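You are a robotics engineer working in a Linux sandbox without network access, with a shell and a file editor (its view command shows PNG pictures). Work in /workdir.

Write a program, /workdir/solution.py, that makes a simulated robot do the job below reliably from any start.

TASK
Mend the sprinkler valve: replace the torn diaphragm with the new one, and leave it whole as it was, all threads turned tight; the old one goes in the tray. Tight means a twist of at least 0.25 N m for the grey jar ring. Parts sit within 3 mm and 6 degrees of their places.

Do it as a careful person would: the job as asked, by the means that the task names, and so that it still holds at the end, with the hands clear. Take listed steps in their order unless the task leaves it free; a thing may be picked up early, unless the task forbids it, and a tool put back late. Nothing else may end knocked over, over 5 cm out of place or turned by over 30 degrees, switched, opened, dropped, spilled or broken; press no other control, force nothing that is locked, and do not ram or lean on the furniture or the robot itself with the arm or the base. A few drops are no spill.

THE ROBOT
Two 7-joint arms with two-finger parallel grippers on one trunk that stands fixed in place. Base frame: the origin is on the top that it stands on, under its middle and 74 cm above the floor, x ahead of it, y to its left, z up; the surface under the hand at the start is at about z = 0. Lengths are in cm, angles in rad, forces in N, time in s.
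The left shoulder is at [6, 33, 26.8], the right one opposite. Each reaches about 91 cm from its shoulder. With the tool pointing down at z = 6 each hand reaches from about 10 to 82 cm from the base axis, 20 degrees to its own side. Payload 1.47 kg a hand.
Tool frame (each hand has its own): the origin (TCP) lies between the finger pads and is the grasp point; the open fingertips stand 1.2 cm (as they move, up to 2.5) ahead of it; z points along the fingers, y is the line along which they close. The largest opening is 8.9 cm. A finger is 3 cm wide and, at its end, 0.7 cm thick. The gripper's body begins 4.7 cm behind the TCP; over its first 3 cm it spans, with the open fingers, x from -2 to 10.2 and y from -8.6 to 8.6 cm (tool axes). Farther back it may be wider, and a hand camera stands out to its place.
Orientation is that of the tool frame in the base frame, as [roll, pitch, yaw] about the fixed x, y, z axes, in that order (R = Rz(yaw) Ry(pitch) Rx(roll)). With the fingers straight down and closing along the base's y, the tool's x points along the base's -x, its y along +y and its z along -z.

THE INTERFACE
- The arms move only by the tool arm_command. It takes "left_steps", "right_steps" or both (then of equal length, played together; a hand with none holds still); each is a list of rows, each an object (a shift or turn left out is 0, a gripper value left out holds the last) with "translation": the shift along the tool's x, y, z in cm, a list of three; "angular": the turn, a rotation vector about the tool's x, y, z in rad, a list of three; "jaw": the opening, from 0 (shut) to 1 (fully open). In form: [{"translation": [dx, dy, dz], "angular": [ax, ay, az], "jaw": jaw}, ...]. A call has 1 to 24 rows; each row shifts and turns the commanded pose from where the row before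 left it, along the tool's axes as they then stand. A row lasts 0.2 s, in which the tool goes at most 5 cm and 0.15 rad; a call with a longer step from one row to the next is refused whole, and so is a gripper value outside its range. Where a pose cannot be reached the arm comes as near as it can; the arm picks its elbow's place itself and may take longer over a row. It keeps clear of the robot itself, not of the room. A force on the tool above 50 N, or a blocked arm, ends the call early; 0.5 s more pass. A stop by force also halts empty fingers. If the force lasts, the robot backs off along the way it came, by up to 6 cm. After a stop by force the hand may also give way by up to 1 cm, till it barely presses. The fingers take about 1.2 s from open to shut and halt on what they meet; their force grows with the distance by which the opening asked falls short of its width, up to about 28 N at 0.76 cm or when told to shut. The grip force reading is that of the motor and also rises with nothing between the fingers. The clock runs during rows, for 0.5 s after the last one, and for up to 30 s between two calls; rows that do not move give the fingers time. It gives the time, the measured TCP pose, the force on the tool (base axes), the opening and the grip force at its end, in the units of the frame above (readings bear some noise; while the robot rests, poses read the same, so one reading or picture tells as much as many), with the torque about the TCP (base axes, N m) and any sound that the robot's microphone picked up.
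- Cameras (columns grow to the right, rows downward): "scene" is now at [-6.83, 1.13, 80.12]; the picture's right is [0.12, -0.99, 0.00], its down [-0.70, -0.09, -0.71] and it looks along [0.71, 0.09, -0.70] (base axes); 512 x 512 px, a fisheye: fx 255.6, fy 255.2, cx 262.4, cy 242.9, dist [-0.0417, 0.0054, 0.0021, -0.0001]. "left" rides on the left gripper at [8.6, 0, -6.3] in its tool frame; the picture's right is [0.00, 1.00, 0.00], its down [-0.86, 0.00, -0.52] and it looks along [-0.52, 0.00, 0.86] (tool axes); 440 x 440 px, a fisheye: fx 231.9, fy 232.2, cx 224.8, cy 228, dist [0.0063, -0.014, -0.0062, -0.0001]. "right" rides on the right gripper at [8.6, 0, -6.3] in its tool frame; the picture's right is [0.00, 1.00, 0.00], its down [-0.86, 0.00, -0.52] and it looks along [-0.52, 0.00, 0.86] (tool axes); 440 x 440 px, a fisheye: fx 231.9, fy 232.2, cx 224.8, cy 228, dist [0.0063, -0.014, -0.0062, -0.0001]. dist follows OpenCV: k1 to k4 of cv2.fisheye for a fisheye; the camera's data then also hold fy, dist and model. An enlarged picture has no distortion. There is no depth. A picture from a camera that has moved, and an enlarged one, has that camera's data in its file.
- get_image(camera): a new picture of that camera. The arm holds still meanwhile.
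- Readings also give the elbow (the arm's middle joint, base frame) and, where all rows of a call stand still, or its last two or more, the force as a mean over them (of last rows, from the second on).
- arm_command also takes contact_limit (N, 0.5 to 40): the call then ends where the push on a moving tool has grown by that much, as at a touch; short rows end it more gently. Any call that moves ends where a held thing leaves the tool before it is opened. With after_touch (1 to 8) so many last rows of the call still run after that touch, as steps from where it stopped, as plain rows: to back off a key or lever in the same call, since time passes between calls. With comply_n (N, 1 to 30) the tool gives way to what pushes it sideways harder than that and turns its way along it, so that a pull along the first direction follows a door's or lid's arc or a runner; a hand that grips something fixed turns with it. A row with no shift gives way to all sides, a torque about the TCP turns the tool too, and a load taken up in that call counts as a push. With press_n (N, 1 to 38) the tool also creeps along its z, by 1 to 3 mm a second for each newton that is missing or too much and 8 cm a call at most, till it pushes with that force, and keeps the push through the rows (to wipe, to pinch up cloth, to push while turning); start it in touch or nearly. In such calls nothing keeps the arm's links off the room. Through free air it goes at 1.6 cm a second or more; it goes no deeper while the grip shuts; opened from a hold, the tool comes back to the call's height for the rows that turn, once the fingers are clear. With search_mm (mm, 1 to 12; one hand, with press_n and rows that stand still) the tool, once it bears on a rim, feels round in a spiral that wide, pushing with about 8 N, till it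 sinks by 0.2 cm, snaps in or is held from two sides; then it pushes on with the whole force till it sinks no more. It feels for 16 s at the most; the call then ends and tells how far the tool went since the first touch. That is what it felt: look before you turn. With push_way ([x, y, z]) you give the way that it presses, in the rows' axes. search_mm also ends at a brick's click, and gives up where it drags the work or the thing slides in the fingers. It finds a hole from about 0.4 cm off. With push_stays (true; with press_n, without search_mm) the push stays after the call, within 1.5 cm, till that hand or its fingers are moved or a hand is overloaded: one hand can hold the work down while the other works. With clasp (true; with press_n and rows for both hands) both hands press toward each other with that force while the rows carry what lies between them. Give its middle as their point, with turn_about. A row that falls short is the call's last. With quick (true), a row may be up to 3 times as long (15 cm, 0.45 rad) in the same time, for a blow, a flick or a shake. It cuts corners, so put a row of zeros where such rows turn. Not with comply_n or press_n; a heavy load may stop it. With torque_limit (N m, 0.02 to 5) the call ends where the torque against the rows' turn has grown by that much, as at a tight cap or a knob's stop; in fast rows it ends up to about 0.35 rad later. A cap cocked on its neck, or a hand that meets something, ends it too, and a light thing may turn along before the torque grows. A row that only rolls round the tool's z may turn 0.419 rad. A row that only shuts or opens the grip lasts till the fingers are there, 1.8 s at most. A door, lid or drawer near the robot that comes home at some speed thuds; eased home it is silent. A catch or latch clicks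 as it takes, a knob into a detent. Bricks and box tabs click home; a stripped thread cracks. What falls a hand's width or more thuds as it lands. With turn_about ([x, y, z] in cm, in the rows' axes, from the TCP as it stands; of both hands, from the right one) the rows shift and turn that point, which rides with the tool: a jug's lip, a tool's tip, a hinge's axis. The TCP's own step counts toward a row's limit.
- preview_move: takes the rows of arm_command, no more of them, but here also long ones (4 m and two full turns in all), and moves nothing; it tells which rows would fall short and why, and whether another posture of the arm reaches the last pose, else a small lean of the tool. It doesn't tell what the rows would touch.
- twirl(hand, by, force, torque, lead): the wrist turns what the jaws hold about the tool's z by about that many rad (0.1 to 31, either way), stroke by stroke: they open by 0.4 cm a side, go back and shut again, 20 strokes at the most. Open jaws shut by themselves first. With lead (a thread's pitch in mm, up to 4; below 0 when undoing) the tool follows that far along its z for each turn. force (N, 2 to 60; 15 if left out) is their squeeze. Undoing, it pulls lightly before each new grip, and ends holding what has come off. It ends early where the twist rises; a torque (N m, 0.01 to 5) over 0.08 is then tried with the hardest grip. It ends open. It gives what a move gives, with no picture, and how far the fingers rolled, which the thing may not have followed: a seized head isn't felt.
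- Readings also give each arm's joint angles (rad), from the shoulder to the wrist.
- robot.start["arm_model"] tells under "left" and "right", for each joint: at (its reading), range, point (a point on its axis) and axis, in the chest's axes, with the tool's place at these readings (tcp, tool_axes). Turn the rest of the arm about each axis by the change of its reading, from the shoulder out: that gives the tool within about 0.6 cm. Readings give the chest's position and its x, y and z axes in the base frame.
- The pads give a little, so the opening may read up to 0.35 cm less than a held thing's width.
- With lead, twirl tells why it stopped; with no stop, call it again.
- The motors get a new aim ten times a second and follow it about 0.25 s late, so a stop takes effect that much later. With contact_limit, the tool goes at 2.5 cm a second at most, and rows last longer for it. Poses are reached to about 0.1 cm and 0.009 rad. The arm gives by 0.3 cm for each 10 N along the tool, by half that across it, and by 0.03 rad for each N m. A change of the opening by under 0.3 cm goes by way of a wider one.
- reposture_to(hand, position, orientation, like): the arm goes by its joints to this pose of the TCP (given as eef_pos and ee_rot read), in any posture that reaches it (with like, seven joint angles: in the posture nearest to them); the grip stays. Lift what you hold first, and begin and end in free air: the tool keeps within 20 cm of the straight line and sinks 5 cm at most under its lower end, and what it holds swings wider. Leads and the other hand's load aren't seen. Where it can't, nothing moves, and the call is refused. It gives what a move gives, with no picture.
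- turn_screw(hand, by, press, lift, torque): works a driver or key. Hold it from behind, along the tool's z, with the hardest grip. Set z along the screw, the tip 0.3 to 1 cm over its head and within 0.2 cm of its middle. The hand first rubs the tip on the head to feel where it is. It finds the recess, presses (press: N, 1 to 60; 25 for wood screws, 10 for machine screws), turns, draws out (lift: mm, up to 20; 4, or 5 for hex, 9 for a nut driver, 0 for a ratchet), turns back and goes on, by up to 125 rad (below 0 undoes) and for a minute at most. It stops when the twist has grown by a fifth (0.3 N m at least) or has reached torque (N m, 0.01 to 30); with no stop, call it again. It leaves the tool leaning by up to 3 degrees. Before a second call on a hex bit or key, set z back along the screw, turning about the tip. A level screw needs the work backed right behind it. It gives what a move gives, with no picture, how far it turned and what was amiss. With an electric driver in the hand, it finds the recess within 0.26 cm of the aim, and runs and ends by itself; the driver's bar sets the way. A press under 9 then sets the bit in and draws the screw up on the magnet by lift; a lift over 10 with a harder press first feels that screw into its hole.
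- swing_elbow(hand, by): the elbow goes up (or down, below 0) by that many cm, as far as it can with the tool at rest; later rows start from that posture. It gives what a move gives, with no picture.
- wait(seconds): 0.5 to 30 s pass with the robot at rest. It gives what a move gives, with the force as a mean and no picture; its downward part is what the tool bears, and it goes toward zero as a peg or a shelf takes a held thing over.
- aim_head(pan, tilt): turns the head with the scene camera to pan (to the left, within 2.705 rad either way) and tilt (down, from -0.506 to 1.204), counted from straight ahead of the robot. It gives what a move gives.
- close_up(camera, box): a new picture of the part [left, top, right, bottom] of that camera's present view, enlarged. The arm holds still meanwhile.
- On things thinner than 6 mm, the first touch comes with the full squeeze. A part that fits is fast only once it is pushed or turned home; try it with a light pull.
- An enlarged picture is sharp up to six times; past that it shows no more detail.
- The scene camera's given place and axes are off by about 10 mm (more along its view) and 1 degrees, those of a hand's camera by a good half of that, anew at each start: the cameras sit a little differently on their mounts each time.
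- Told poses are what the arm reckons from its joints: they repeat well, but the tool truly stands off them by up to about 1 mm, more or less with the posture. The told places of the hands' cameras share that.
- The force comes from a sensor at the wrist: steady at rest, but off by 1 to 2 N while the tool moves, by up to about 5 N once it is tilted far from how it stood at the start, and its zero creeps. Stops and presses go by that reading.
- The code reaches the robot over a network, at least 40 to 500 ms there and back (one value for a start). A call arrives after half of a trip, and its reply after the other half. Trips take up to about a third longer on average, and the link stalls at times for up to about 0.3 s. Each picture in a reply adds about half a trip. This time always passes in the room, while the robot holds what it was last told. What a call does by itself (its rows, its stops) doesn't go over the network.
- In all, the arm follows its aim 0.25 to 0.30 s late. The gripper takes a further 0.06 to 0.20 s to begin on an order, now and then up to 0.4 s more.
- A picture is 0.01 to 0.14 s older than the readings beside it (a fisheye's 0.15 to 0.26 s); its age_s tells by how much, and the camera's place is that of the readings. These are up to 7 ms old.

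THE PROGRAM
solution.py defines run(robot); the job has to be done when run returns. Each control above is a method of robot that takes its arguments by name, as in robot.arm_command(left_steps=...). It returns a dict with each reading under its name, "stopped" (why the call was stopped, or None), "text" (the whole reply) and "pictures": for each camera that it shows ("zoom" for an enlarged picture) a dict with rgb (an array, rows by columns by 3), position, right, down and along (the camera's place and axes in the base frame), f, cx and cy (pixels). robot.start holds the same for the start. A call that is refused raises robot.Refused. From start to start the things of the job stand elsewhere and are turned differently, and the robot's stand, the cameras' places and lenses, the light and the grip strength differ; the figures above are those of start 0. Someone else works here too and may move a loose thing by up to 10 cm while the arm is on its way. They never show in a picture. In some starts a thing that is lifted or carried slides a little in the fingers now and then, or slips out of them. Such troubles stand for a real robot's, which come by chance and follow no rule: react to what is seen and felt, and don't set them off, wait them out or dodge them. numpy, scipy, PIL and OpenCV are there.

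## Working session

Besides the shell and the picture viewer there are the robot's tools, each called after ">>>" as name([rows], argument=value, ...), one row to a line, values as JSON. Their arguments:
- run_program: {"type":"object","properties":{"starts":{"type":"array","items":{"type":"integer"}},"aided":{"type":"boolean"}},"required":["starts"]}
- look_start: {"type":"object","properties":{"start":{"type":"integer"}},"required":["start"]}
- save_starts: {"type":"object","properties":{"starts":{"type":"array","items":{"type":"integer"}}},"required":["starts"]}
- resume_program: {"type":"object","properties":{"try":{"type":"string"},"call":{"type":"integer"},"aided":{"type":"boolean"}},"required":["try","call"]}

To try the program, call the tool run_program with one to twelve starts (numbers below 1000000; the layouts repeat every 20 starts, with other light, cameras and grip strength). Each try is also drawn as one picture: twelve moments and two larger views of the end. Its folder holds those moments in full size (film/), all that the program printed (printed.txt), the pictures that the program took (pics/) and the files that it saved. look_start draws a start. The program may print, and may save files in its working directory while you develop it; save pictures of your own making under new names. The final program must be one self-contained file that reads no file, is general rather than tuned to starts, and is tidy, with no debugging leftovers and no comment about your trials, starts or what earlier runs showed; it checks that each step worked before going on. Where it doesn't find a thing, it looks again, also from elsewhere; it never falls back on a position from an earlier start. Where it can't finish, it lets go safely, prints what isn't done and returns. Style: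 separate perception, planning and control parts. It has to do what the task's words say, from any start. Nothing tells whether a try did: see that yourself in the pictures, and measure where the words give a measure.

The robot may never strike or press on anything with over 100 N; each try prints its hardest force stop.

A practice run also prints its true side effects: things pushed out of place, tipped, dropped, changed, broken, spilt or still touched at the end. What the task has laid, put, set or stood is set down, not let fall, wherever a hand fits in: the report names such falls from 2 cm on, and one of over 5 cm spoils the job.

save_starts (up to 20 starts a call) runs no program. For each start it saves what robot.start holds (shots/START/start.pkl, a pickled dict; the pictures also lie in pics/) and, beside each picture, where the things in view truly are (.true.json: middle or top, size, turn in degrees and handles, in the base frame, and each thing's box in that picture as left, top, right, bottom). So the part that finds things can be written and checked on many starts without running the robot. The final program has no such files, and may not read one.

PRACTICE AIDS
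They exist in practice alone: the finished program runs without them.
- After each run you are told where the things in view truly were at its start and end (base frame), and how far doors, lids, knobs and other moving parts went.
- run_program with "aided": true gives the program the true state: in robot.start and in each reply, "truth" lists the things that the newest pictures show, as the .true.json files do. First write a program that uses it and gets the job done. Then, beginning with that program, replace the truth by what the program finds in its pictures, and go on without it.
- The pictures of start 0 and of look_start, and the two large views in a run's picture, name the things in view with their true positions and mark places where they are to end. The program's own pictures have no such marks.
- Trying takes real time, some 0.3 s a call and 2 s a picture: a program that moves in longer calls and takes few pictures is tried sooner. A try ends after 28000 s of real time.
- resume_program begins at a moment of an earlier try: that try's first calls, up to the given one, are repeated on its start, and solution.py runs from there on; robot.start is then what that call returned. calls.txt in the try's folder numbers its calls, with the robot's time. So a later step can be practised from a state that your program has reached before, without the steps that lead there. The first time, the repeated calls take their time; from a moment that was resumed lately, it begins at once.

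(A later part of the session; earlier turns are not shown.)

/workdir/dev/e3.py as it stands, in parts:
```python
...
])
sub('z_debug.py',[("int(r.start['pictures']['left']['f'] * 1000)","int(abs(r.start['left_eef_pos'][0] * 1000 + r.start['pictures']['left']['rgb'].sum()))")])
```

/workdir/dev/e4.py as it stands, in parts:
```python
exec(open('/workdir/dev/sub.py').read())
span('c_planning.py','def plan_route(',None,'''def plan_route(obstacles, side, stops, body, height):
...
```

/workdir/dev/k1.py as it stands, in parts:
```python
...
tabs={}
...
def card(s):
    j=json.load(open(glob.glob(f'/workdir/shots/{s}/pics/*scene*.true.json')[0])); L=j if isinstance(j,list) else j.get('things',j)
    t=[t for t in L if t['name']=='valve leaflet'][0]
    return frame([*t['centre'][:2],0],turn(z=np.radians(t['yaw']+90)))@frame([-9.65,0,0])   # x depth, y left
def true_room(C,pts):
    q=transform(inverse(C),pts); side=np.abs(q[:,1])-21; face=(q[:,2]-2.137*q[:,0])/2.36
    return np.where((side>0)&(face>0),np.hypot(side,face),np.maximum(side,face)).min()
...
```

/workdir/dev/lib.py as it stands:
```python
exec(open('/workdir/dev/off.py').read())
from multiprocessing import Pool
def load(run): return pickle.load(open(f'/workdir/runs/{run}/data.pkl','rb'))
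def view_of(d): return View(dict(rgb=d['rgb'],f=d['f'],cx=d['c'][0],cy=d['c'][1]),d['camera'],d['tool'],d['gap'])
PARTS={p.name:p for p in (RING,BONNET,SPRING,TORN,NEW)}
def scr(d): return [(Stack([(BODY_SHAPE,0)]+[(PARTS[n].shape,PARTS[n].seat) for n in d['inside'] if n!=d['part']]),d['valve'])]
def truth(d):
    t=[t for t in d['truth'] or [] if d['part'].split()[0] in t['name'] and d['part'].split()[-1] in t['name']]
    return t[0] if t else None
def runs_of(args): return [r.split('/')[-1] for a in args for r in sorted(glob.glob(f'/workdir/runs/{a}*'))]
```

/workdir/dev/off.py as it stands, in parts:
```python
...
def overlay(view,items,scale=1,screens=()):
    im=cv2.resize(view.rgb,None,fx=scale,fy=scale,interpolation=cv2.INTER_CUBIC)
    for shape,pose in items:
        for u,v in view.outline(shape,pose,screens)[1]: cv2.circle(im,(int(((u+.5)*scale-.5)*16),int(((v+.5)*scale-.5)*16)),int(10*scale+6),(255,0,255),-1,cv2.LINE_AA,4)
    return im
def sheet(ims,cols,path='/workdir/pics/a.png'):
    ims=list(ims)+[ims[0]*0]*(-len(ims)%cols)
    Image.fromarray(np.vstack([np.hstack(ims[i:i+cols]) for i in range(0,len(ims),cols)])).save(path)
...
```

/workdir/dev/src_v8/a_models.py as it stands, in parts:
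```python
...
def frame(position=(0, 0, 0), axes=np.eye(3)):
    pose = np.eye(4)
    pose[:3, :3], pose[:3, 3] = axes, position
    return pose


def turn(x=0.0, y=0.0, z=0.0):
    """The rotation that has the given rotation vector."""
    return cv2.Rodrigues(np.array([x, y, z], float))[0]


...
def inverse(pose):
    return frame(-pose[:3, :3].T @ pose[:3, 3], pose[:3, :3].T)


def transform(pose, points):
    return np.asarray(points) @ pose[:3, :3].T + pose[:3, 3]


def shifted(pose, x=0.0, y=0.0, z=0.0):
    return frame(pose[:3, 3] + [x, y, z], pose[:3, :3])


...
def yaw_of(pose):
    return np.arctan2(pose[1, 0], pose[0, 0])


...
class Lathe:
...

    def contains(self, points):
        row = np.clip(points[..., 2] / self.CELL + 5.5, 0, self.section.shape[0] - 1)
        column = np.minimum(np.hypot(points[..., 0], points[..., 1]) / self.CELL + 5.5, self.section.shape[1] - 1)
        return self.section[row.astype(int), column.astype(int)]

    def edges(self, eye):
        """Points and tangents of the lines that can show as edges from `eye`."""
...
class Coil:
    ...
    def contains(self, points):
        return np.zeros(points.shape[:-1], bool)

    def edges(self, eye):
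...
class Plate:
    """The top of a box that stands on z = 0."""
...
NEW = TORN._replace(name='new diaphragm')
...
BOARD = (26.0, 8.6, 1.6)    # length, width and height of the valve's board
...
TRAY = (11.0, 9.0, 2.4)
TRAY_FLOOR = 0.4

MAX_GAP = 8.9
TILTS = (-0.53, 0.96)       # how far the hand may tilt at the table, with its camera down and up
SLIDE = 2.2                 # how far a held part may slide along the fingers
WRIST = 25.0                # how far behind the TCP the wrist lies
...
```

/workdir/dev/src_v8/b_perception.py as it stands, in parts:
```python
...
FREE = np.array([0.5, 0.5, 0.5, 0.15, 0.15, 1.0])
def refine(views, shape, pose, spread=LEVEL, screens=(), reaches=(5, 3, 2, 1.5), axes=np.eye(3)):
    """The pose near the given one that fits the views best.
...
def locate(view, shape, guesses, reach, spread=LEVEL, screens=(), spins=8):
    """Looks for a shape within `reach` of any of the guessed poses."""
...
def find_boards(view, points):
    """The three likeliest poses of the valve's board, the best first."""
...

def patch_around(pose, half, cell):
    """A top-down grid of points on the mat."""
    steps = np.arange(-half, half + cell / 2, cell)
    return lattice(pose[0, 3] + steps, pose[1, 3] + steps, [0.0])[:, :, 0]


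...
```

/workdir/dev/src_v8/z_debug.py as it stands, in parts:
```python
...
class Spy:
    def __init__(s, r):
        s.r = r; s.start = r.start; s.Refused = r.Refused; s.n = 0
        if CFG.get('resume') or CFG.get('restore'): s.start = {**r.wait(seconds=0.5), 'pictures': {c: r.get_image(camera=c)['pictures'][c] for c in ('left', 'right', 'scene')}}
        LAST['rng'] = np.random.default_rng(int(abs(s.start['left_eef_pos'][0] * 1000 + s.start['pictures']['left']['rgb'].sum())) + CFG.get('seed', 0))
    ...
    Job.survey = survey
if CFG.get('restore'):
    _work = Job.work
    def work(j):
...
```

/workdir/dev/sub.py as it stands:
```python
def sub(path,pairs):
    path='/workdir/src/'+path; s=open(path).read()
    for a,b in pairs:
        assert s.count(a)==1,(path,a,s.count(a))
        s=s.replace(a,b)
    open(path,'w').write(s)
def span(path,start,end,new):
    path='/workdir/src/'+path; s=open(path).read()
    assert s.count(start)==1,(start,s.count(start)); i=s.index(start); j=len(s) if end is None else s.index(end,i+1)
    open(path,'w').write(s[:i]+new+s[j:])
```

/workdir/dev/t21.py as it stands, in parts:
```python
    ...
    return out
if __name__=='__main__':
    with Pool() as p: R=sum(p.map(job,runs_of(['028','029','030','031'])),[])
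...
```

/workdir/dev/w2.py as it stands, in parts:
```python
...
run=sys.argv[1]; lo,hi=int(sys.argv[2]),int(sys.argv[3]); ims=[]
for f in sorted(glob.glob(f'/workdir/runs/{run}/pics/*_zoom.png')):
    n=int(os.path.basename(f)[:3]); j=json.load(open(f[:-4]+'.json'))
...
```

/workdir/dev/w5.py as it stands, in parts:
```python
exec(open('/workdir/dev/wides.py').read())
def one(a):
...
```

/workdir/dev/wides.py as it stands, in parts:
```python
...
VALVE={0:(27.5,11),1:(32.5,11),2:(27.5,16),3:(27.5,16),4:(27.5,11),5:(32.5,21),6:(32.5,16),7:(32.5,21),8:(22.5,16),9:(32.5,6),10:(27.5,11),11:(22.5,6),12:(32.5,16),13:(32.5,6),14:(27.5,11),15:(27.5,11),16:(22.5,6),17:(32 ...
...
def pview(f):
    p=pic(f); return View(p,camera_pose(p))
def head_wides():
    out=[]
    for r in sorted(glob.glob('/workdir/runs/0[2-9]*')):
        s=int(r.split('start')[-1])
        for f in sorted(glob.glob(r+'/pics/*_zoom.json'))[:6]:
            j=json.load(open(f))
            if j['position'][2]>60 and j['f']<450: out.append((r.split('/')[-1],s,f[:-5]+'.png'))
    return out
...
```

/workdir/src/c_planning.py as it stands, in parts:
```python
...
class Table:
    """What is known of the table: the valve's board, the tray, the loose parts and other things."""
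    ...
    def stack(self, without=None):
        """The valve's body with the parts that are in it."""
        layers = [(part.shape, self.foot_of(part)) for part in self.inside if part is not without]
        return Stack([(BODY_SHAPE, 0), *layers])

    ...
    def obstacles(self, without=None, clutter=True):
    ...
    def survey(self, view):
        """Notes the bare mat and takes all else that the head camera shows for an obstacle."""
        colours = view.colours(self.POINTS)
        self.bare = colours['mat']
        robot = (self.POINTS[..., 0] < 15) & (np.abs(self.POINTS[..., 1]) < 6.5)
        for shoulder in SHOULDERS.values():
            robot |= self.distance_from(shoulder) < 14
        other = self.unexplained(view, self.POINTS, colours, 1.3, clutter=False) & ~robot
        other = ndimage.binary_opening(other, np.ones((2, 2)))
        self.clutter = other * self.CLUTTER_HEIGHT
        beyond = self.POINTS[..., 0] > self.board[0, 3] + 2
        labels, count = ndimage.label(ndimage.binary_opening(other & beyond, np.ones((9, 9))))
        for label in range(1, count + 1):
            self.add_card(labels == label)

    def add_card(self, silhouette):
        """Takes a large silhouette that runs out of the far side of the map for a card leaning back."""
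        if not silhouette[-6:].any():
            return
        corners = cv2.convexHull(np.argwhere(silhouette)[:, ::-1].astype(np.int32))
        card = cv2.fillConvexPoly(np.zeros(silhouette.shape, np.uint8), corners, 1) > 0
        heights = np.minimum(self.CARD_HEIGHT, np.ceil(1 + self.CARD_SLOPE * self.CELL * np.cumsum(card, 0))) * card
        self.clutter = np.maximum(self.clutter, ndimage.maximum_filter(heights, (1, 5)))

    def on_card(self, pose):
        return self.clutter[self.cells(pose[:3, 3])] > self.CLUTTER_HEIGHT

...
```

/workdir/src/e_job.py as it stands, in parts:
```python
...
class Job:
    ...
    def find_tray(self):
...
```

```bash
cd /workdir && python - <<'EOF'
import json,glob
j=json.load(open(glob.glob('/workdir/shots/0/pics/*scene*.true.json')[0])); L=j if isinstance(j,list) else j.get('things',j)
print([t for t in L if 'leaflet' in t['name']])
EOF
cat > dev/k2.py <<'EOF'
exec(open('/workdir/dev/wides.py').read())
def card(s):
    j=json.load(open(glob.glob(f'/workdir/shots/{s}/pics/*scene*.true.json')[0])); L=j if isinstance(j,list) else j.get('things',j)
    t=[t for t in L if t['name']=='valve leaflet'][0]
    return frame([*t['centre'][:2],0],turn(z=np.radians(t['yaw']+90)))@frame([-9.65,0,0])
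def setup(a):
    run,s,f=a; wide=pview(f); zs=sorted(glob.glob(f'/workdir/runs/{run}/pics/*_zoom.png')); close=pview(zs[zs.index(f)+1])
    if close.camera[2,3]<60: return None
    t=Table(); board=next(find_boards(wide,Table.POINTS))
    v=locate(close,t.stack(),[board],3,FREE*.3)
    if v.support<.58: return None
    true=frame([*VALVE[s%20],0]); wide.camera=shifted(wide.camera,*(true-v.pose)[:3,3])
    t.board=refine([wide],Plate(*BOARD) if 'BOARD_TOP' not in globals() else BOARD_TOP,frame(true[:3,3],board[:3,:3]),[1e-4]*5+[.1]).pose
    tray=find_tray(wide,Table.POINTS); t.tray=tray.pose if tray.support>.4 else None
    return wide,t
if __name__=='__main__' and 'k2' in sys.argv[0]:
  class Face(Plate):
    def __init__(s,d=12.36,h=26.5,z0=0.):
        c=np.array([[0,-21,z0],[0,21,z0],[d,21,h],[d,-21,h],[0,-21,z0]],float)
        sides=[np.linspace(a,b,int(np.linalg.norm(b-a)/.4))[2:-2] for a,b in zip(c,c[1:])]
        s.points=np.vstack(sides); s.tangents=np.vstack([np.gradient(x,axis=0) for x in sides])
  def job(a):
    r=setup(a)
    if r is None: return None
    wide,t=r; C=card(a[1]%20); out=[]
    for d in (11.4,12.36,13.4):
        f=refine([wide],Face(d),C,[1,1,1e-4,1e-5,1e-5,1],reaches=(8,5,3,2,1.5)); e=inverse(C)@f.pose
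        out.append([f.support,e[0,3],e[1,3],np.degrees(yaw_of(e))])
    return a,np.array(out),overlay(wide,[(Face(),refine([wide],Face(),C,[1,1,1e-4,1e-5,1e-5,1],reaches=(8,5,3,2,1.5)).pose)])
  W=[a for a in head_wides() if a[0]>='044']
  with Pool(4) as P: R=[r for r in P.map(job,W) if r]
  E=np.array([r[1] for r in R]); print(len(R)); print(E.mean(0)); print(E.std(0)); print(E.min(0)); print(E.max(0))
  sheet([r[2] for r in R[-12:-6]],3)
EOF
time python dev/k2.py
```

```text
[{'name': 'valve leaflet', 'centre': [53.7, 2.7, 13.3], 'size': [42.0, 19.3, 26.5], 'yaw': -91.0, 'tilt': 0, 'foot_top_z': [0.0, 26.5], 'box': [216, 217, 340, 308]}]
52
[[0.359 0.253 0.021 0.075]
 [0.379 0.266 0.012 0.02 ]
 [0.43  0.284 0.013 0.029]]
[[0.071 0.148 0.214 0.752]
 [0.073 0.152 0.192 0.776]
 [0.089 0.143 0.175 0.727]]
[[ 0.274 -0.105 -0.452 -1.219]
 [ 0.29  -0.107 -0.4   -1.701]
 [ 0.322 -0.072 -0.369 -1.271]]
[[0.533 0.657 0.474 1.838]
 [0.56  0.66  0.464 1.818]
 [0.655 0.661 0.441 1.804]]
real	0m18.236s
user	0m32.654s
sys	0m1.277s
```

View /workdir/pics/a.png

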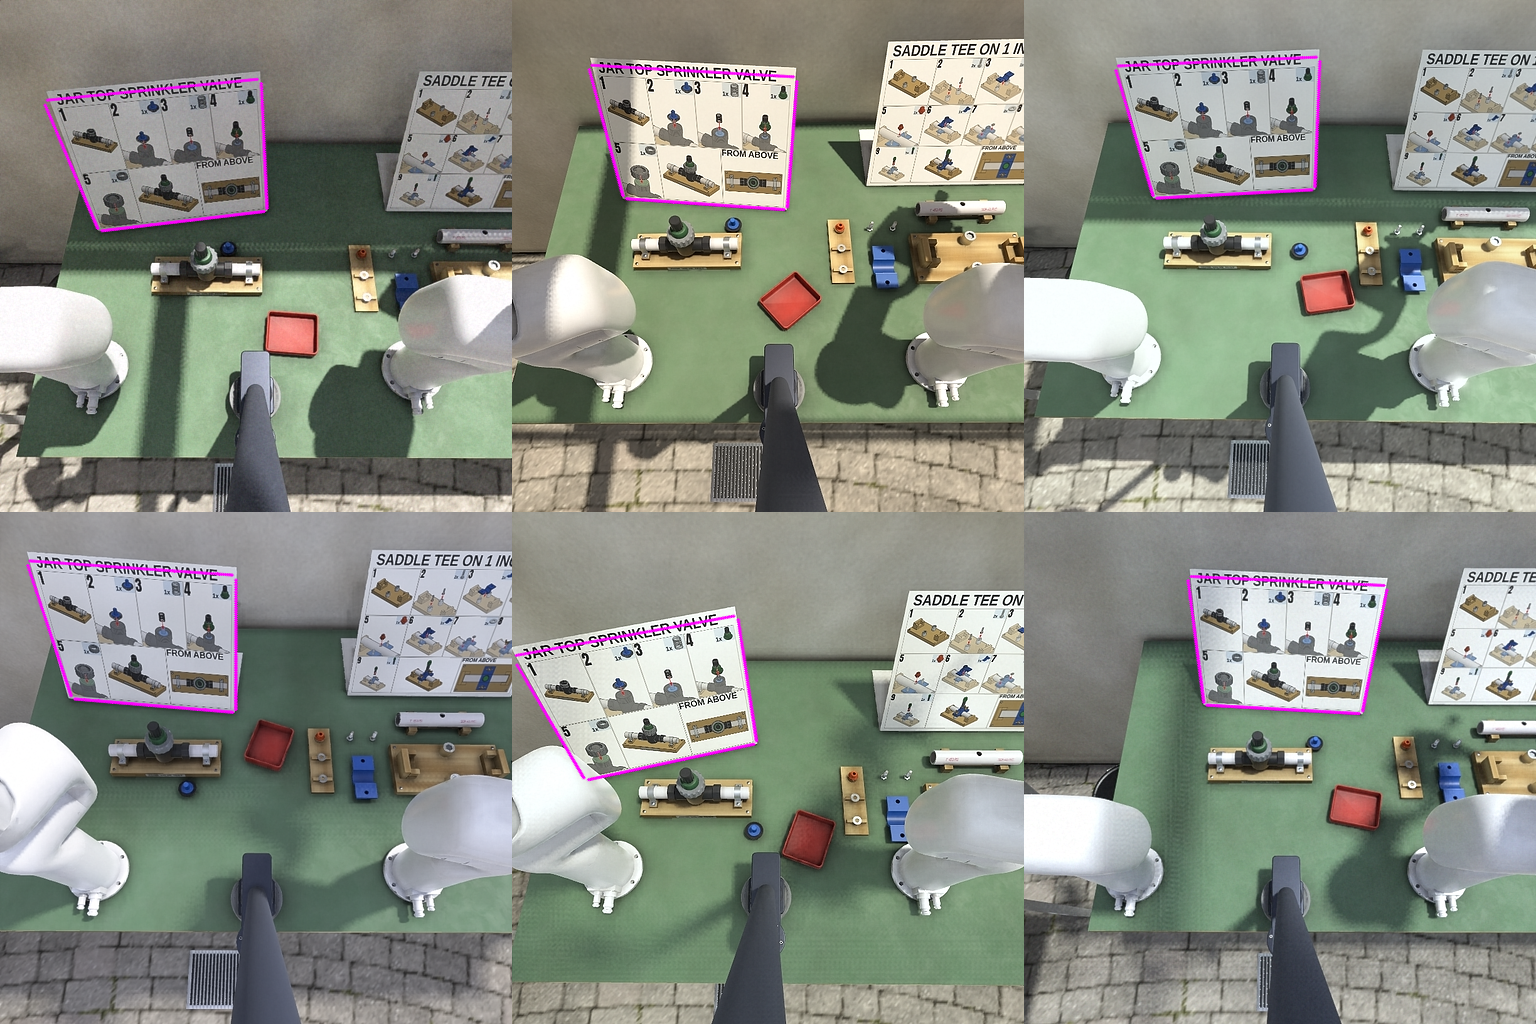

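```bash
cd /workdir && sed -i 's/for d in (11.4,12.36,13.4)/for d in (14.3,14.8,15.3,15.8)/' dev/k2.py && python dev/k2.py; grep -n "Plate\|CARD_\|on_card" src/[a-e]*.py
```

```text
52
[[ 0.431  0.267  0.017  0.186]
 [ 0.496  0.251  0.102  0.06 ]
 [ 0.443 -0.071  0.098  0.201]
 [ 0.495 -0.55   0.062  0.197]]
[[0.094 0.129 0.176 0.737]
 [0.1   0.176 0.252 0.914]
 [0.094 0.246 0.257 1.081]
 [0.097 0.337 0.178 0.929]]
[[ 0.333 -0.075 -0.37  -1.205]
 [ 0.375 -0.147 -0.312 -1.439]
 [ 0.34  -0.437 -0.356 -1.851]
 [ 0.34  -0.982 -0.241 -1.456]]
[[0.733 0.627 0.425 1.837]
 [0.75  0.775 0.721 2.276]
 [0.675 0.59  0.798 2.996]
 [0.737 0.18  0.499 2.538]]
src/a_models.py:200:class Plate:
src/b_perception.py:194:    spin = 1.0 if isinstance(shape, (Coil, Plate)) else 0.0
src/c_planning.py:48:    CARD_SLOPE, CARD_HEIGHT = 2.1, 28.0
src/c_planning.py:207:        heights = np.minimum(self.CARD_HEIGHT, np.ceil(1 + self.CARD_SLOPE * self.CELL * np.cumsum(card, 0))) * card
src/c_planning.py:210:    def on_card(self, pose):
src/e_job.py:113:        table.board = refine([wide], Plate(*BOARD), table.board, [1e-4] * 5 + [0.1]).pose
src/e_job.py:118:        blue = [pose for pose in blue if not table.on_card(pose)]
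```

```bash
cd /workdir && python - <<'EOF'
exec(open('dev/sub.py').read())
span('a_models.py','class Plate:','    def contains(self, points):\n        return np.zeros(points.shape[:-1], bool)\n\n    def edges(self, eye):\n        return self.points','''class Outline:
    """Straight edges from corner to corner."""

    def __init__(self, corners):
        corners = np.array(corners, float)
        sides = [np.linspace(a, b, int(np.linalg.norm(b - a) / 0.4))[2:-2] for a, b in zip(corners, corners[1:])]
        self.points, self.tangents = np.vstack(sides), np.vstack([np.gradient(side, axis=0) for side in sides])

''')
sub('a_models.py', [
("""TRAY_FLOOR = 0.4
""","""TRAY_FLOOR = 0.4
CARD = (14.8, 42.0, 26.5)   # how far a leaflet leans back from its foot, its width and its height
BOARD_TOP = Outline(np.array([[-1, -1, 2], [1, -1, 2], [1, 1, 2], [-1, 1, 2], [-1, -1, 2]]) / 2 * BOARD)
CARD_FOOT = Outline(np.array([[1, -1, 1], [0, -1, 0], [0, 1, 0], [1, 1, 1]]) / 2 * CARD)
""")])
sub('b_perception.py', [("(Coil, Plate)","(Coil, Outline)"),
("def patch_around(pose, half, cell):",'''def find_card(view, silhouette):
    """Fits the foot of a leaflet to a view, starting from the points on the mat that its silhouette covers."""
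    front = silhouette[silhouette[:, 0] < silhouette[:, 0].min() + 14]
    guesses = [frame(front.mean(0) - [7, 0, 0], turn(z=yaw)) for yaw in np.linspace(-0.4, 0.4, 17)]
    return locate(view, CARD_FOOT, guesses, 12)


def patch_around(pose, half, cell):''')])
sub('e_job.py', [("Plate(*BOARD)","BOARD_TOP")])
sub('c_planning.py', [
("    CARD_SLOPE, CARD_HEIGHT = 2.1, 28.0\n",""),
("self.add_card(labels == label)","self.add_card(view, labels == label)")])
span('c_planning.py','    def add_card(self, silhouette):','    def on_card(','''    def add_card(self, view, silhouette):
        """Takes a large silhouette that runs out of the far side of the map for a leaflet that leans back.

        It is mapped with a margin, and closely where the leaflet's outline is found.
        """
        def ramp(depth):
            return np.minimum(np.ceil(1 + depth * CARD[2] / CARD[0]), CARD[2] + 1.5)

        if not silhouette[-6:].any():
            return
        corners = cv2.convexHull(np.argwhere(silhouette)[:, ::-1].astype(np.int32))
        covered = cv2.fillConvexPoly(np.zeros(silhouette.shape, np.uint8), corners, 1) > 0
        heights = ndimage.maximum_filter(ramp(self.CELL * np.cumsum(covered, 0) + 1) * covered, (1, 5))
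        self.clutter = np.maximum(self.clutter, heights)
        card = find_card(view, self.POINTS[silhouette])
        if card.support > 0.4:
            depth, aside, _ = np.moveaxis(transform(inverse(card.pose), self.POINTS), -1, 0)
            beside = np.abs(aside) - CARD[1] / 2
            under = (depth > -0.4) & (beside < 0.2)
            self.clutter[(heights > 0) & (depth > -1.5) & (beside < 4)] = 0
            self.clutter[under] = ramp(depth[under])

''')
EOF
cat > dev/k3.py <<'EOF'
exec(open('/workdir/dev/k2.py').read().split("if __name__")[0])
_fc=find_card; FOUND=[]
def find_card(v,s):
    r=_fc(v,s); FOUND.append(r); return r
def job(a):
    r=setup(a)
    if r is None: return None
    wide,t=r; C=card(a[1]%20); FOUND.clear(); t0=time.process_time(); t.survey(wide); dt=time.process_time()-t0
    out=[]
    for f in FOUND:
        e=inverse(C)@f.pose; out.append([f.support,e[0,3],e[1,3],np.degrees(yaw_of(e))])
    h=t.obstacles().heights; im=np.dstack([h*7+50*(h>0),t.bare*90,0*h]).clip(0,255).astype(np.uint8)[::-1,::-1]
    return a,np.array(out),im,dt,t.__dict__|{'inside':[],'loose':{}}
W=head_wides()
with Pool(4) as P: R=[r for r in P.map(job,W) if r]
main=np.array([min(r[1],key=lambda e:abs(e[2])) for r in R]); print(len(R),'time',np.mean([r[3] for r in R]))
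print(main.mean(0),main.std(0),main.min(0),main.max(0),sep='\n')
for r,m in zip(R,main):
    if m[0]<.42 or abs(m[1]-.25)>.5 or abs(m[2])>.55 or abs(m[3])>2: print(r[0][0],m)
oth=np.array([e for r in R for e in r[1] if abs(e[2])>25]); print('others',len(oth),np.sort(oth[:,0])[[0,len(oth)//2,-5,-1]])
by={r[0][1]%20:r for r in R}; pickle.dump({s:(r[0][0],r[4]) for s,r in by.items()},open('/workdir/dev/tabs.pkl','wb'))
sheet([cv2.resize(by[s][2],None,fx=1.5,fy=1.5,interpolation=0) for s in sorted(by)],5)
EOF
time python dev/k3.py
```

```text
167 time 0.39099112819760495
[ 0.47   0.196  0.066 -0.014]
[0.082 0.182 0.259 0.964]
[ 0.363 -0.414 -0.675 -3.195]
[0.75  0.66  0.745 2.646]
021_start1 [ 0.366  0.269 -0.054  0.275]
023_start10 [ 0.375  0.265 -0.2   -0.172]
023_start12 [ 0.379  0.051 -0.26  -1.381]
023_start13 [ 0.424  0.47   0.556 -1.945]
023_start14 [ 0.379  0.17  -0.259 -0.046]
023_start6 [ 0.409  0.116 -0.331 -1.953]
023_start9 [ 0.383  0.345 -0.086  0.323]
024_start25 [ 0.408  0.226  0.308 -0.035]
025_start1 [ 0.366  0.269 -0.054  0.275]
025_start7 [ 0.398 -0.41  -0.149  2.313]
025_start9 [0.375 0.353 0.289 0.3  ]
026_start5 [ 0.413 -0.035 -0.163  0.009]
027_start13 [ 0.424  0.472  0.557 -1.95 ]
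027_start9 [ 0.386  0.339 -0.08   0.32 ]
028_start10 [ 0.375  0.262  0.196 -0.187]
028_start12 [ 0.379  0.052 -0.262 -1.379]
028_start13 [ 0.414  0.498  0.528 -1.961]
028_start14 [ 0.386  0.192 -0.227 -0.032]
028_start6 [ 0.409  0.117 -0.331 -1.948]
028_start9 [0.375 0.351 0.289 0.298]
029_start1 [ 0.363  0.19  -0.054  0.286]
029_start10 [ 0.375  0.254 -0.163 -0.169]
029_start5 [ 0.413 -0.081 -0.132 -0.002]
029_start7 [ 0.399 -0.414 -0.143  2.267]
030_start1 [ 0.366  0.269 -0.054  0.275]
030_start13 [ 0.414  0.497  0.53  -1.956]
030_start14 [ 0.386  0.191 -0.227 -0.034]
030_start18 [0.375 0.368 0.543 1.431]
030_start19 [ 0.375  0.367  0.118 -0.893]
030_start7 [ 0.398 -0.41  -0.149  2.313]
031_start18 [0.403 0.362 0.605 1.452]
032_start10 [ 0.379  0.259  0.186 -0.194]
032_start12 [ 0.379  0.051 -0.26  -1.379]
033_start44 [0.402 0.269 0.379 0.856]
033_start46 [ 0.383  0.441  0.622 -0.239]
033_start47 [ 0.394  0.509  0.314 -1.486]
033_start51 [ 0.457  0.148  0.681 -1.416]
034_start113 [ 0.415  0.424 -0.675  0.768]
034_start114 [ 0.442 -0.183 -0.271  2.624]
034_start116 [ 0.402  0.479  0.195 -0.766]
034_start119 [0.445 0.408 0.685 0.688]
035_start114 [ 0.46  -0.164 -0.271  2.646]
035_start118 [0.413 0.186 0.023 0.719]
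041_start118 [ 0.386  0.128 -0.036  0.737]
045_start114 [0.417 0.318 0.39  0.883]
046_start200 [ 0.402  0.24  -0.156 -1.081]
046_start203 [0.375 0.249 0.156 1.023]
046_start205 [0.379 0.256 0.307 0.322]
046_start207 [ 0.406  0.32   0.745 -0.288]
046_start209 [ 0.379  0.341 -0.176  0.39 ]
047_start207 [ 0.415  0.286  0.679 -0.278]
048_start207 [ 0.411  0.314  0.744 -0.309]
048_start305 [0.402 0.179 0.291 1.122]
048_start322 [ 0.624  0.423  0.249 -3.195]
050_start212 [ 0.375  0.198 -0.331 -0.704]
050_start215 [ 0.39   0.306 -0.226 -0.831]
050_start216 [0.417 0.46  0.408 1.884]
050_start217 [ 0.375  0.075 -0.019  0.137]
050_start218 [ 0.413  0.287 -0.156  0.038]
050_start219 [ 0.413  0.347 -0.104 -0.274]
050_start221 [0.386 0.323 0.629 0.566]
051_start407 [ 0.462  0.348  0.623 -0.662]
051_start411 [0.466 0.417 0.557 0.561]
051_start412 [ 0.405  0.209 -0.289  0.063]
051_start413 [0.375 0.197 0.018 0.251]
others 190 [0.175 0.396 0.735 0.75 ]
real	1m22.954s
user	2m34.238s
sys	0m6.659s
```

View /workdir/pics/a.png

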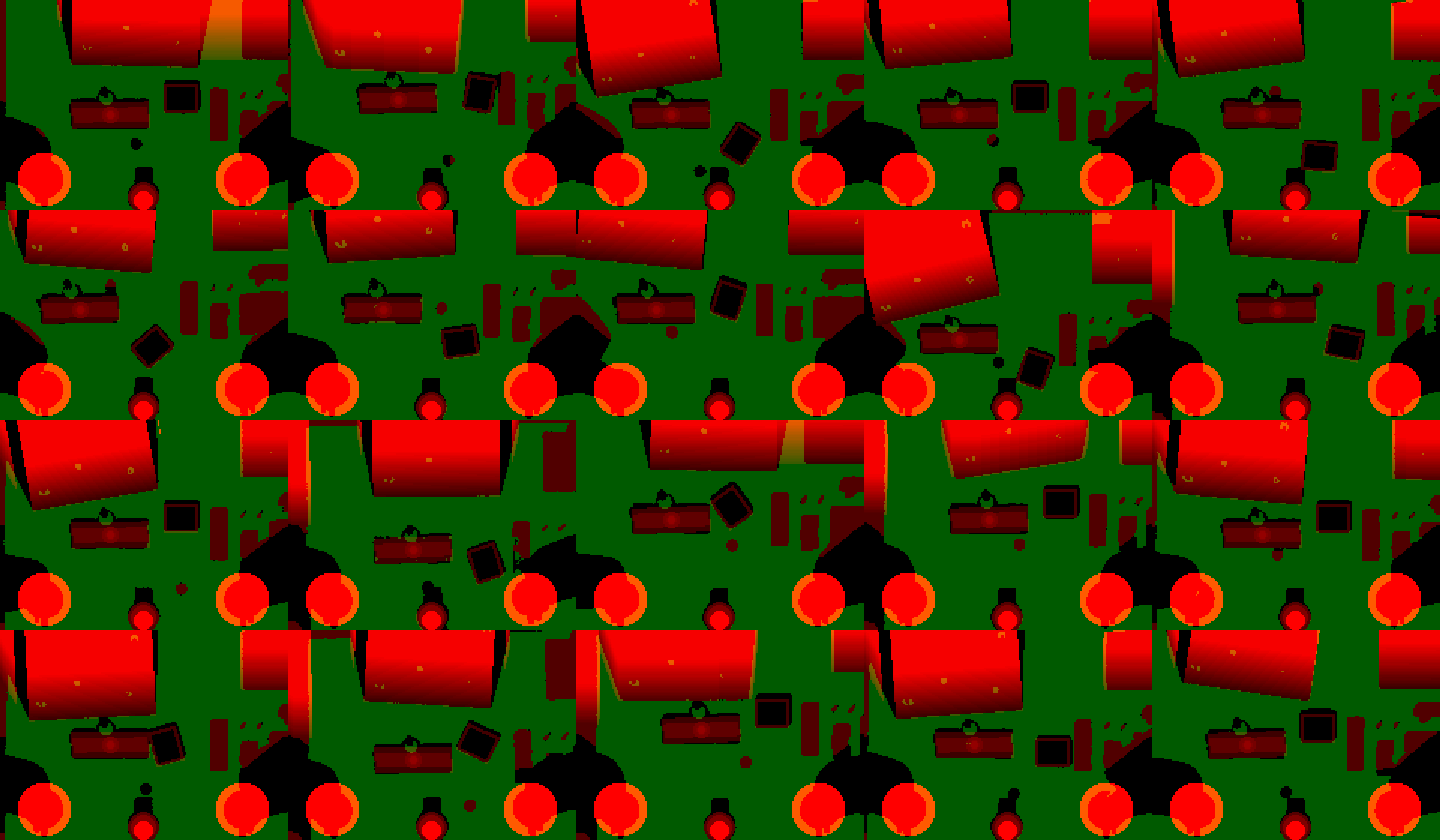

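```bash
cd /workdir && python - <<'EOF'
exec(open('dev/sub.py').read())
span('c_planning.py','        for label in range(1, count + 1):\n            self.add_card','    def on_card(','''        silhouettes = [labels == label for label in range(1, count + 1) if label in labels[-6:]]
        for silhouette in silhouettes:
            self.add_card(silhouette)
        if silhouettes:
            card = find_card(view, self.POINTS[max(silhouettes, key=np.sum)])
            if card.support > 0.33:
                self.trim_card(card.pose)

    @staticmethod
    def card_height(depth):
        """A little more than a leaflet's height at some depth behind its foot."""
        return np.minimum(np.ceil(1 + depth * CARD[2] / CARD[0]), CARD[2] + 1.5)

    def add_card(self, silhouette):
        """Takes a large silhouette that runs out of the far side of the map for a leaflet that leans back."""
        corners = cv2.convexHull(np.argwhere(silhouette)[:, ::-1].astype(np.int32))
        covered = cv2.fillConvexPoly(np.zeros(silhouette.shape, np.uint8), corners, 1) > 0
        heights = self.card_height(self.CELL * np.cumsum(covered, 0) + 1) * covered
        self.clutter = np.maximum(self.clutter, ndimage.maximum_filter(heights, (1, 5)))

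    def trim_card(self, foot):
        """Maps the edges of a leaflet closely, from the pose of its foot."""
        depth, aside, _ = np.moveaxis(transform(inverse(foot), self.POINTS), -1, 0)
        beside = np.abs(aside) - CARD[1] / 2
        under = (depth > -0.4) & (beside < 0.2)
        self.clutter[(depth > -1.5) & (beside < 4)] = 0
        self.clutter[under] = self.card_height(depth[under])

''')
s=open('dev/k1.py').read()
i=s.index('tabs={}'); j=s.index('import json')
s=s[:i]+"tabs=pickle.load(open('/workdir/dev/tabs.pkl','rb'))\n"+s[j:]
s=s.replace("face=(q[:,2]-2.137*q[:,0])/2.36","face=(q[:,2]-1.79*q[:,0])/2.05")
open('dev/k1.py','w').write(s)
s=open('dev/k3.py').read().replace("m[0]<.42 or abs(m[1]-.25)>.5 or abs(m[2])>.55 or abs(m[3])>2","m[0]<.36 or abs(m[1]-.25)>.7 or abs(m[2])>.8 or abs(m[3])>3")
s=s.replace("oth=np.array([e for r in R for e in r[1] if abs(e[2])>25]); print('others',len(oth),np.sort(oth[:,0])[[0,len(oth)//2,-5,-1]])\n","")
open('dev/k3.py','w').write(s)
EOF
python dev/k3.py; python dev/k1.py; sh dev/build.sh final;  awk 'length>120' solution.py
```

```text
167 time 0.2611194025269463
[ 0.47   0.196  0.066 -0.014]
[0.082 0.182 0.259 0.964]
[ 0.363 -0.414 -0.675 -3.195]
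[0.75  0.66  0.745 2.646]
048_start322 [ 0.624  0.423  0.249 -3.195]
0 sideU l k2 t-2 r0.1 | sideL l k2 t-2 r0.1 | frontU l k0 t0 r0.5 | frontL l k2 t-2 r0.7 | frontL2 l k2 t-2 r0.7 | rightU l k0 t0 r0.0
1 sideU l k2 t-2 r0.2 | sideL l k2 t-2 r0.1 | frontU l k2 t27 r1.1 | frontL r NONE | frontL2 l k2 t-2 r0.7 | rightU l k2 t-2 r-0.2
2 sideU l k2 t-16 r0.0 | sideL l k2 t-2 r0.1 | frontU r NONE | frontL r NONE | frontL2 l k2 t-2 r0.7 | rightU l k2 t-2 r0.3
3 sideU l k2 t-16 r0.2 | sideL l k2 t-2 r0.1 | frontU r k2 t-2 r0.6 | frontL r k2 t-2 r0.7 | frontL2 l k2 t-2 r0.7 | rightU l k2 t-2 r0.3
4 sideU l k2 t-16 r0.1 | sideL l k2 t-2 r0.1 | frontU r k2 t-16 r0.7 | frontL l k2 t-2 r0.7 | frontL2 l k2 t-2 r0.7 | rightU l k2 t-16 r0.3
5 sideU r NONE | sideL l k2 t-2 r0.1 | frontU l k2 t27 r1.0 | frontL r NONE | frontL2 r NONE | rightU l k0 t0 r-0.0
6 sideU l k0 t0 r-0.3 | sideL l k2 t-2 r0.5 | frontU l k2 t41 r0.5 | frontL r k2 t-2 r0.7 | frontL2 l k2 t-2 r0.7 | rightU l k2 t-16 r0.4
7 sideU r NONE | sideL l k1 t55 r-0.7 | frontU l k2 t41 r0.5 | frontL r k2 t-2 r0.7 | frontL2 r k2 t-2 r0.7 | rightU l k2 t-16 r0.2
8 sideU l k2 t-16 r-0.1 | sideL l k2 t-2 r0.1 | frontU l k2 t-2 r0.2 | frontL r NONE | frontL2 l k2 t-2 r0.7 | rightU l k0 t0 r0.2
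9 sideU l k2 t-16 r0.3 | sideL l k2 t-2 r0.1 | frontU l k0 t0 r0.4 | frontL l k2 t-2 r0.7 | frontL2 l k2 t-2 r0.7 | rightU l k2 t-2 r-0.3
10 sideU l k2 t-16 r0.0 | sideL l k2 t-2 r0.1 | frontU l k0 t0 r0.4 | frontL r NONE | frontL2 l k2 t-2 r0.7 | rightU l k0 t0 r0.2
11 sideU r NONE | sideL l k2 t-2 r0.5 | frontU l k0 t0 r0.8 | frontL l k2 t-2 r0.7 | frontL2 l k2 t-2 r0.7 | rightU l k2 t-2 r0.1
12 sideU l k2 t-2 r0.1 | sideL l k2 t-2 r0.5 | frontU l k2 t27 r1.2 | frontL l k2 t-2 r0.7 | frontL2 l k2 t-2 r0.7 | rightU l k2 t-2 r-0.0
13 sideU l k2 t-16 r0.1 | sideL l k2 t-2 r0.1 | frontU l k0 t0 r0.5 | frontL l k2 t-2 r0.7 | frontL2 l k2 t-2 r0.7 | rightU r NONE
14 sideU l k2 t-2 r0.3 | sideL l k2 t-2 r0.1 | frontU r k2 t-2 r0.6 | frontL r k2 t-2 r0.7 | frontL2 r NONE | rightU l k0 t0 r0.2
15 sideU l k2 t-2 r-0.2 | sideL l k2 t-2 r0.1 | frontU r k2 t-2 r0.7 | frontL l k2 t-2 r0.7 | frontL2 l k2 t-2 r0.7 | rightU l k2 t-2 r0.2
16 sideU l k2 t-2 r0.3 | sideL l k2 t-2 r0.1 | frontU l k0 t0 r0.5 | frontL l k2 t-2 r0.7 | frontL2 l k2 t-2 r0.7 | rightU l k0 t0 r0.0
17 sideU r NONE | sideL r NONE | frontU l k2 t27 r1.2 | frontL l k2 t-2 r0.7 | frontL2 l k2 t-2 r0.7 | rightU r NONE
18 sideU r NONE | sideL l k2 t-2 r0.1 | frontU r k2 t-2 r0.6 | frontL r NONE | frontL2 l k2 t-2 r0.7 | rightU l k0 t0 r-0.4
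19 sideU r NONE | sideL l k2 t-2 r-0.1 | frontU l k2 t27 r0.9 | frontL r k2 t-2 r0.7 | frontL2 r k2 t-2 r0.7 | rightU l k0 t0 r0.0
1969 solution.py
```

View /workdir/pics/a.png

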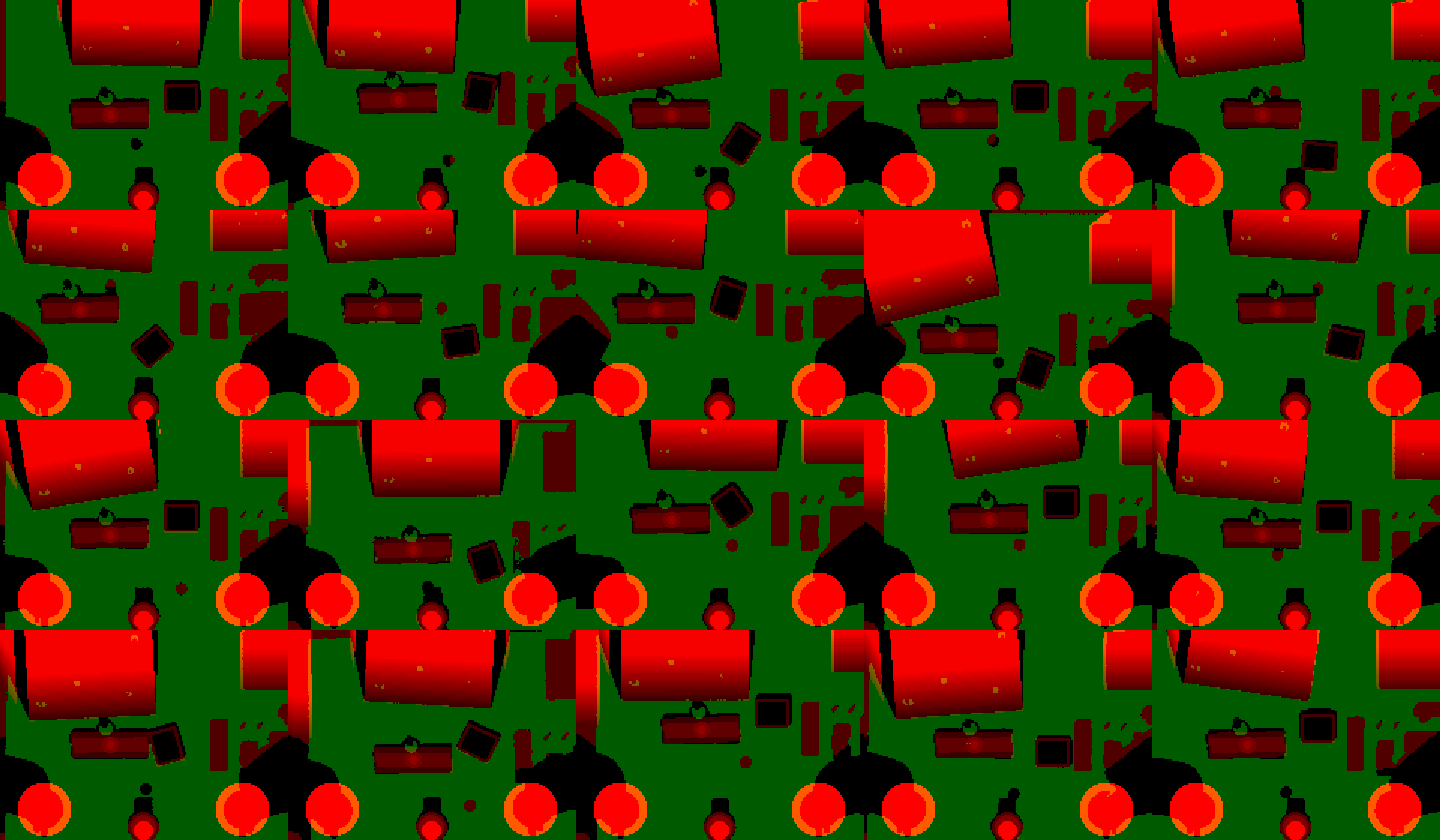

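```bash
cd /workdir && python - <<'EOF'
exec(open('dev/sub.py').read())
sub('z_debug.py', [("if CFG.get('resume') or CFG.get('restore'):","if CFG.get('resume') or CFG.get('restore') or CFG.get('again'):"),
("if CFG.get('restore'):\n    _work","""if CFG.get('again'):
    inside_, loose_, lost_ = CFG['again']
    _table = Table.__init__
    def table_init(t):
        _table(t); t.inside = [globals()[k] for k in inside_]; t.loose = {globals()[k]: frame(p) for k, p in loose_.items()}
    Table.__init__ = table_init
    _survey = Job.survey
    def survey(j):
        _survey(j); j.binned = True; t = j.table; t.loose.pop(NEW, None); t.inside = [globals()[k] for k in inside_]; t.lost = {globals()[k]: frame(p) for k, p in lost_.items()}
    Job.survey = survey
if CFG.get('restore'):
    _work""")])
EOF
sh dev/build.sh "again=(['NEW'],dict(RING=(20.3,6.3,0),BONNET=(42.6,0.8,0),TORN=(38,-17.6,0.4)),dict(SPRING=(43.3,19.3,0)))"
```

```text
2145 solution.py
```

>>> resume_program(try="051_start413", call=260, aided=true)

```text
start 413: the program crashed; ended at 468 s after 7 calls; force stops 0; side effects: none; picture: runs/052_start413/film.png
truly, at the start (base frame, cm): new diaphragm middle [24.1, -4.0, 1.6], turned -27.0 degrees; green valve bonnet middle [32.5, 6.0, 11.1], turned -90.0 degrees; grey jar ring middle [32.5, 6.0, 8.7], turned -90.0 degrees; scrap tray top [38.0, -17.5, 0.4], turned -90.0 degrees; tray middle [38.0, -17.5, 1.2], turned -90.0 degrees; valve leaflet middle [59.0, -2.0, 13.3], turned -81.0 degrees; orange grommet middle [38.0, -30.0, 1.9], turned -90.0 degrees; saddle washer middle [32.5, -30.0, 1.7], turned -90.0 degrees; saddle washer middle [27.0, -30.0, 1.7], turned -90.0 degrees; washer board middle [32.5, -30.0, 0.8],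 turned -90.0 degrees; saddle bolt middle [38.5, -37.5, 1.5], turned -90.0 degrees
truly, at the end (base frame, cm): new diaphragm middle [32.5, 5.9, 8.7], turned -36.0 degrees; valve spring middle [47.2, 18.2, 1.1], turned -107.0 degrees; green valve bonnet middle [42.6, 0.8, 2.9], turned -100.0 degrees; grey jar ring middle [20.3, 6.3, 1.0], turned -139.0 degrees; torn diaphragm middle [38.0, -17.6, 2.0], turned -44.0 degrees; scrap tray top [38.0, -17.5, 0.4], turned -90.0 degrees; drilled pipe middle [42.6, -59.0, 2.5], turned -90.0 degrees; saddle leaflet middle [60.9, -59.0, 13.3], turned -90.0 degrees; pipe rest middle [42.5, -59.0, 1.1], turned -90.0 degrees; saddle bolt middle [38.5, -43.0, 1.5], turned -90.0 degrees; saddle bolt middle [38.5, -37.5, 1.5], turned -90.0 degrees; lower saddle half middle [27.5, -39.5, 1.0], turned -90.0 degrees; orange grommet middle [38.0, -30.0, 1.9], turned -90.0 degrees; saddle washer middle [32.5, -30.0, 1.7], turned -90.0 degrees
Traceback (most recent call last):
  File "solution.py", line 2143, in run
    try: _run(Spy(robot))
         ~~~~^^^^^^^^^^^^
  File "solution.py", line 1965, in run
    job.work()
    ~~~~~~~~^^
  File "solution.py", line 1928, in work
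    steps = [step for step in self.remaining() if step.essential or setbacks[step.name] < SETBACKS]
                              ~~~~~~~~~~~~~~^^
  File "solution.py", line 1908, in remaining
    for part, pose in table.loose.items() if table.on_valve(pose)]
                                             ~~~~~~~~~~~~~~^^^^^^
  File "solution.py", line 812, in on_valve
    return apart(pose, self.board) < 5 and pose[2, 3] > 5
           ~~~~~^^^^^^^^^^^^^^^^^^
  File "solution.py", line 91, in apart
    return np.hypot(*(a[:2, 3] - b[:2, 3]))
                                 ~^^^^^^^
TypeError: 'NoneType' object is not subscriptable
```

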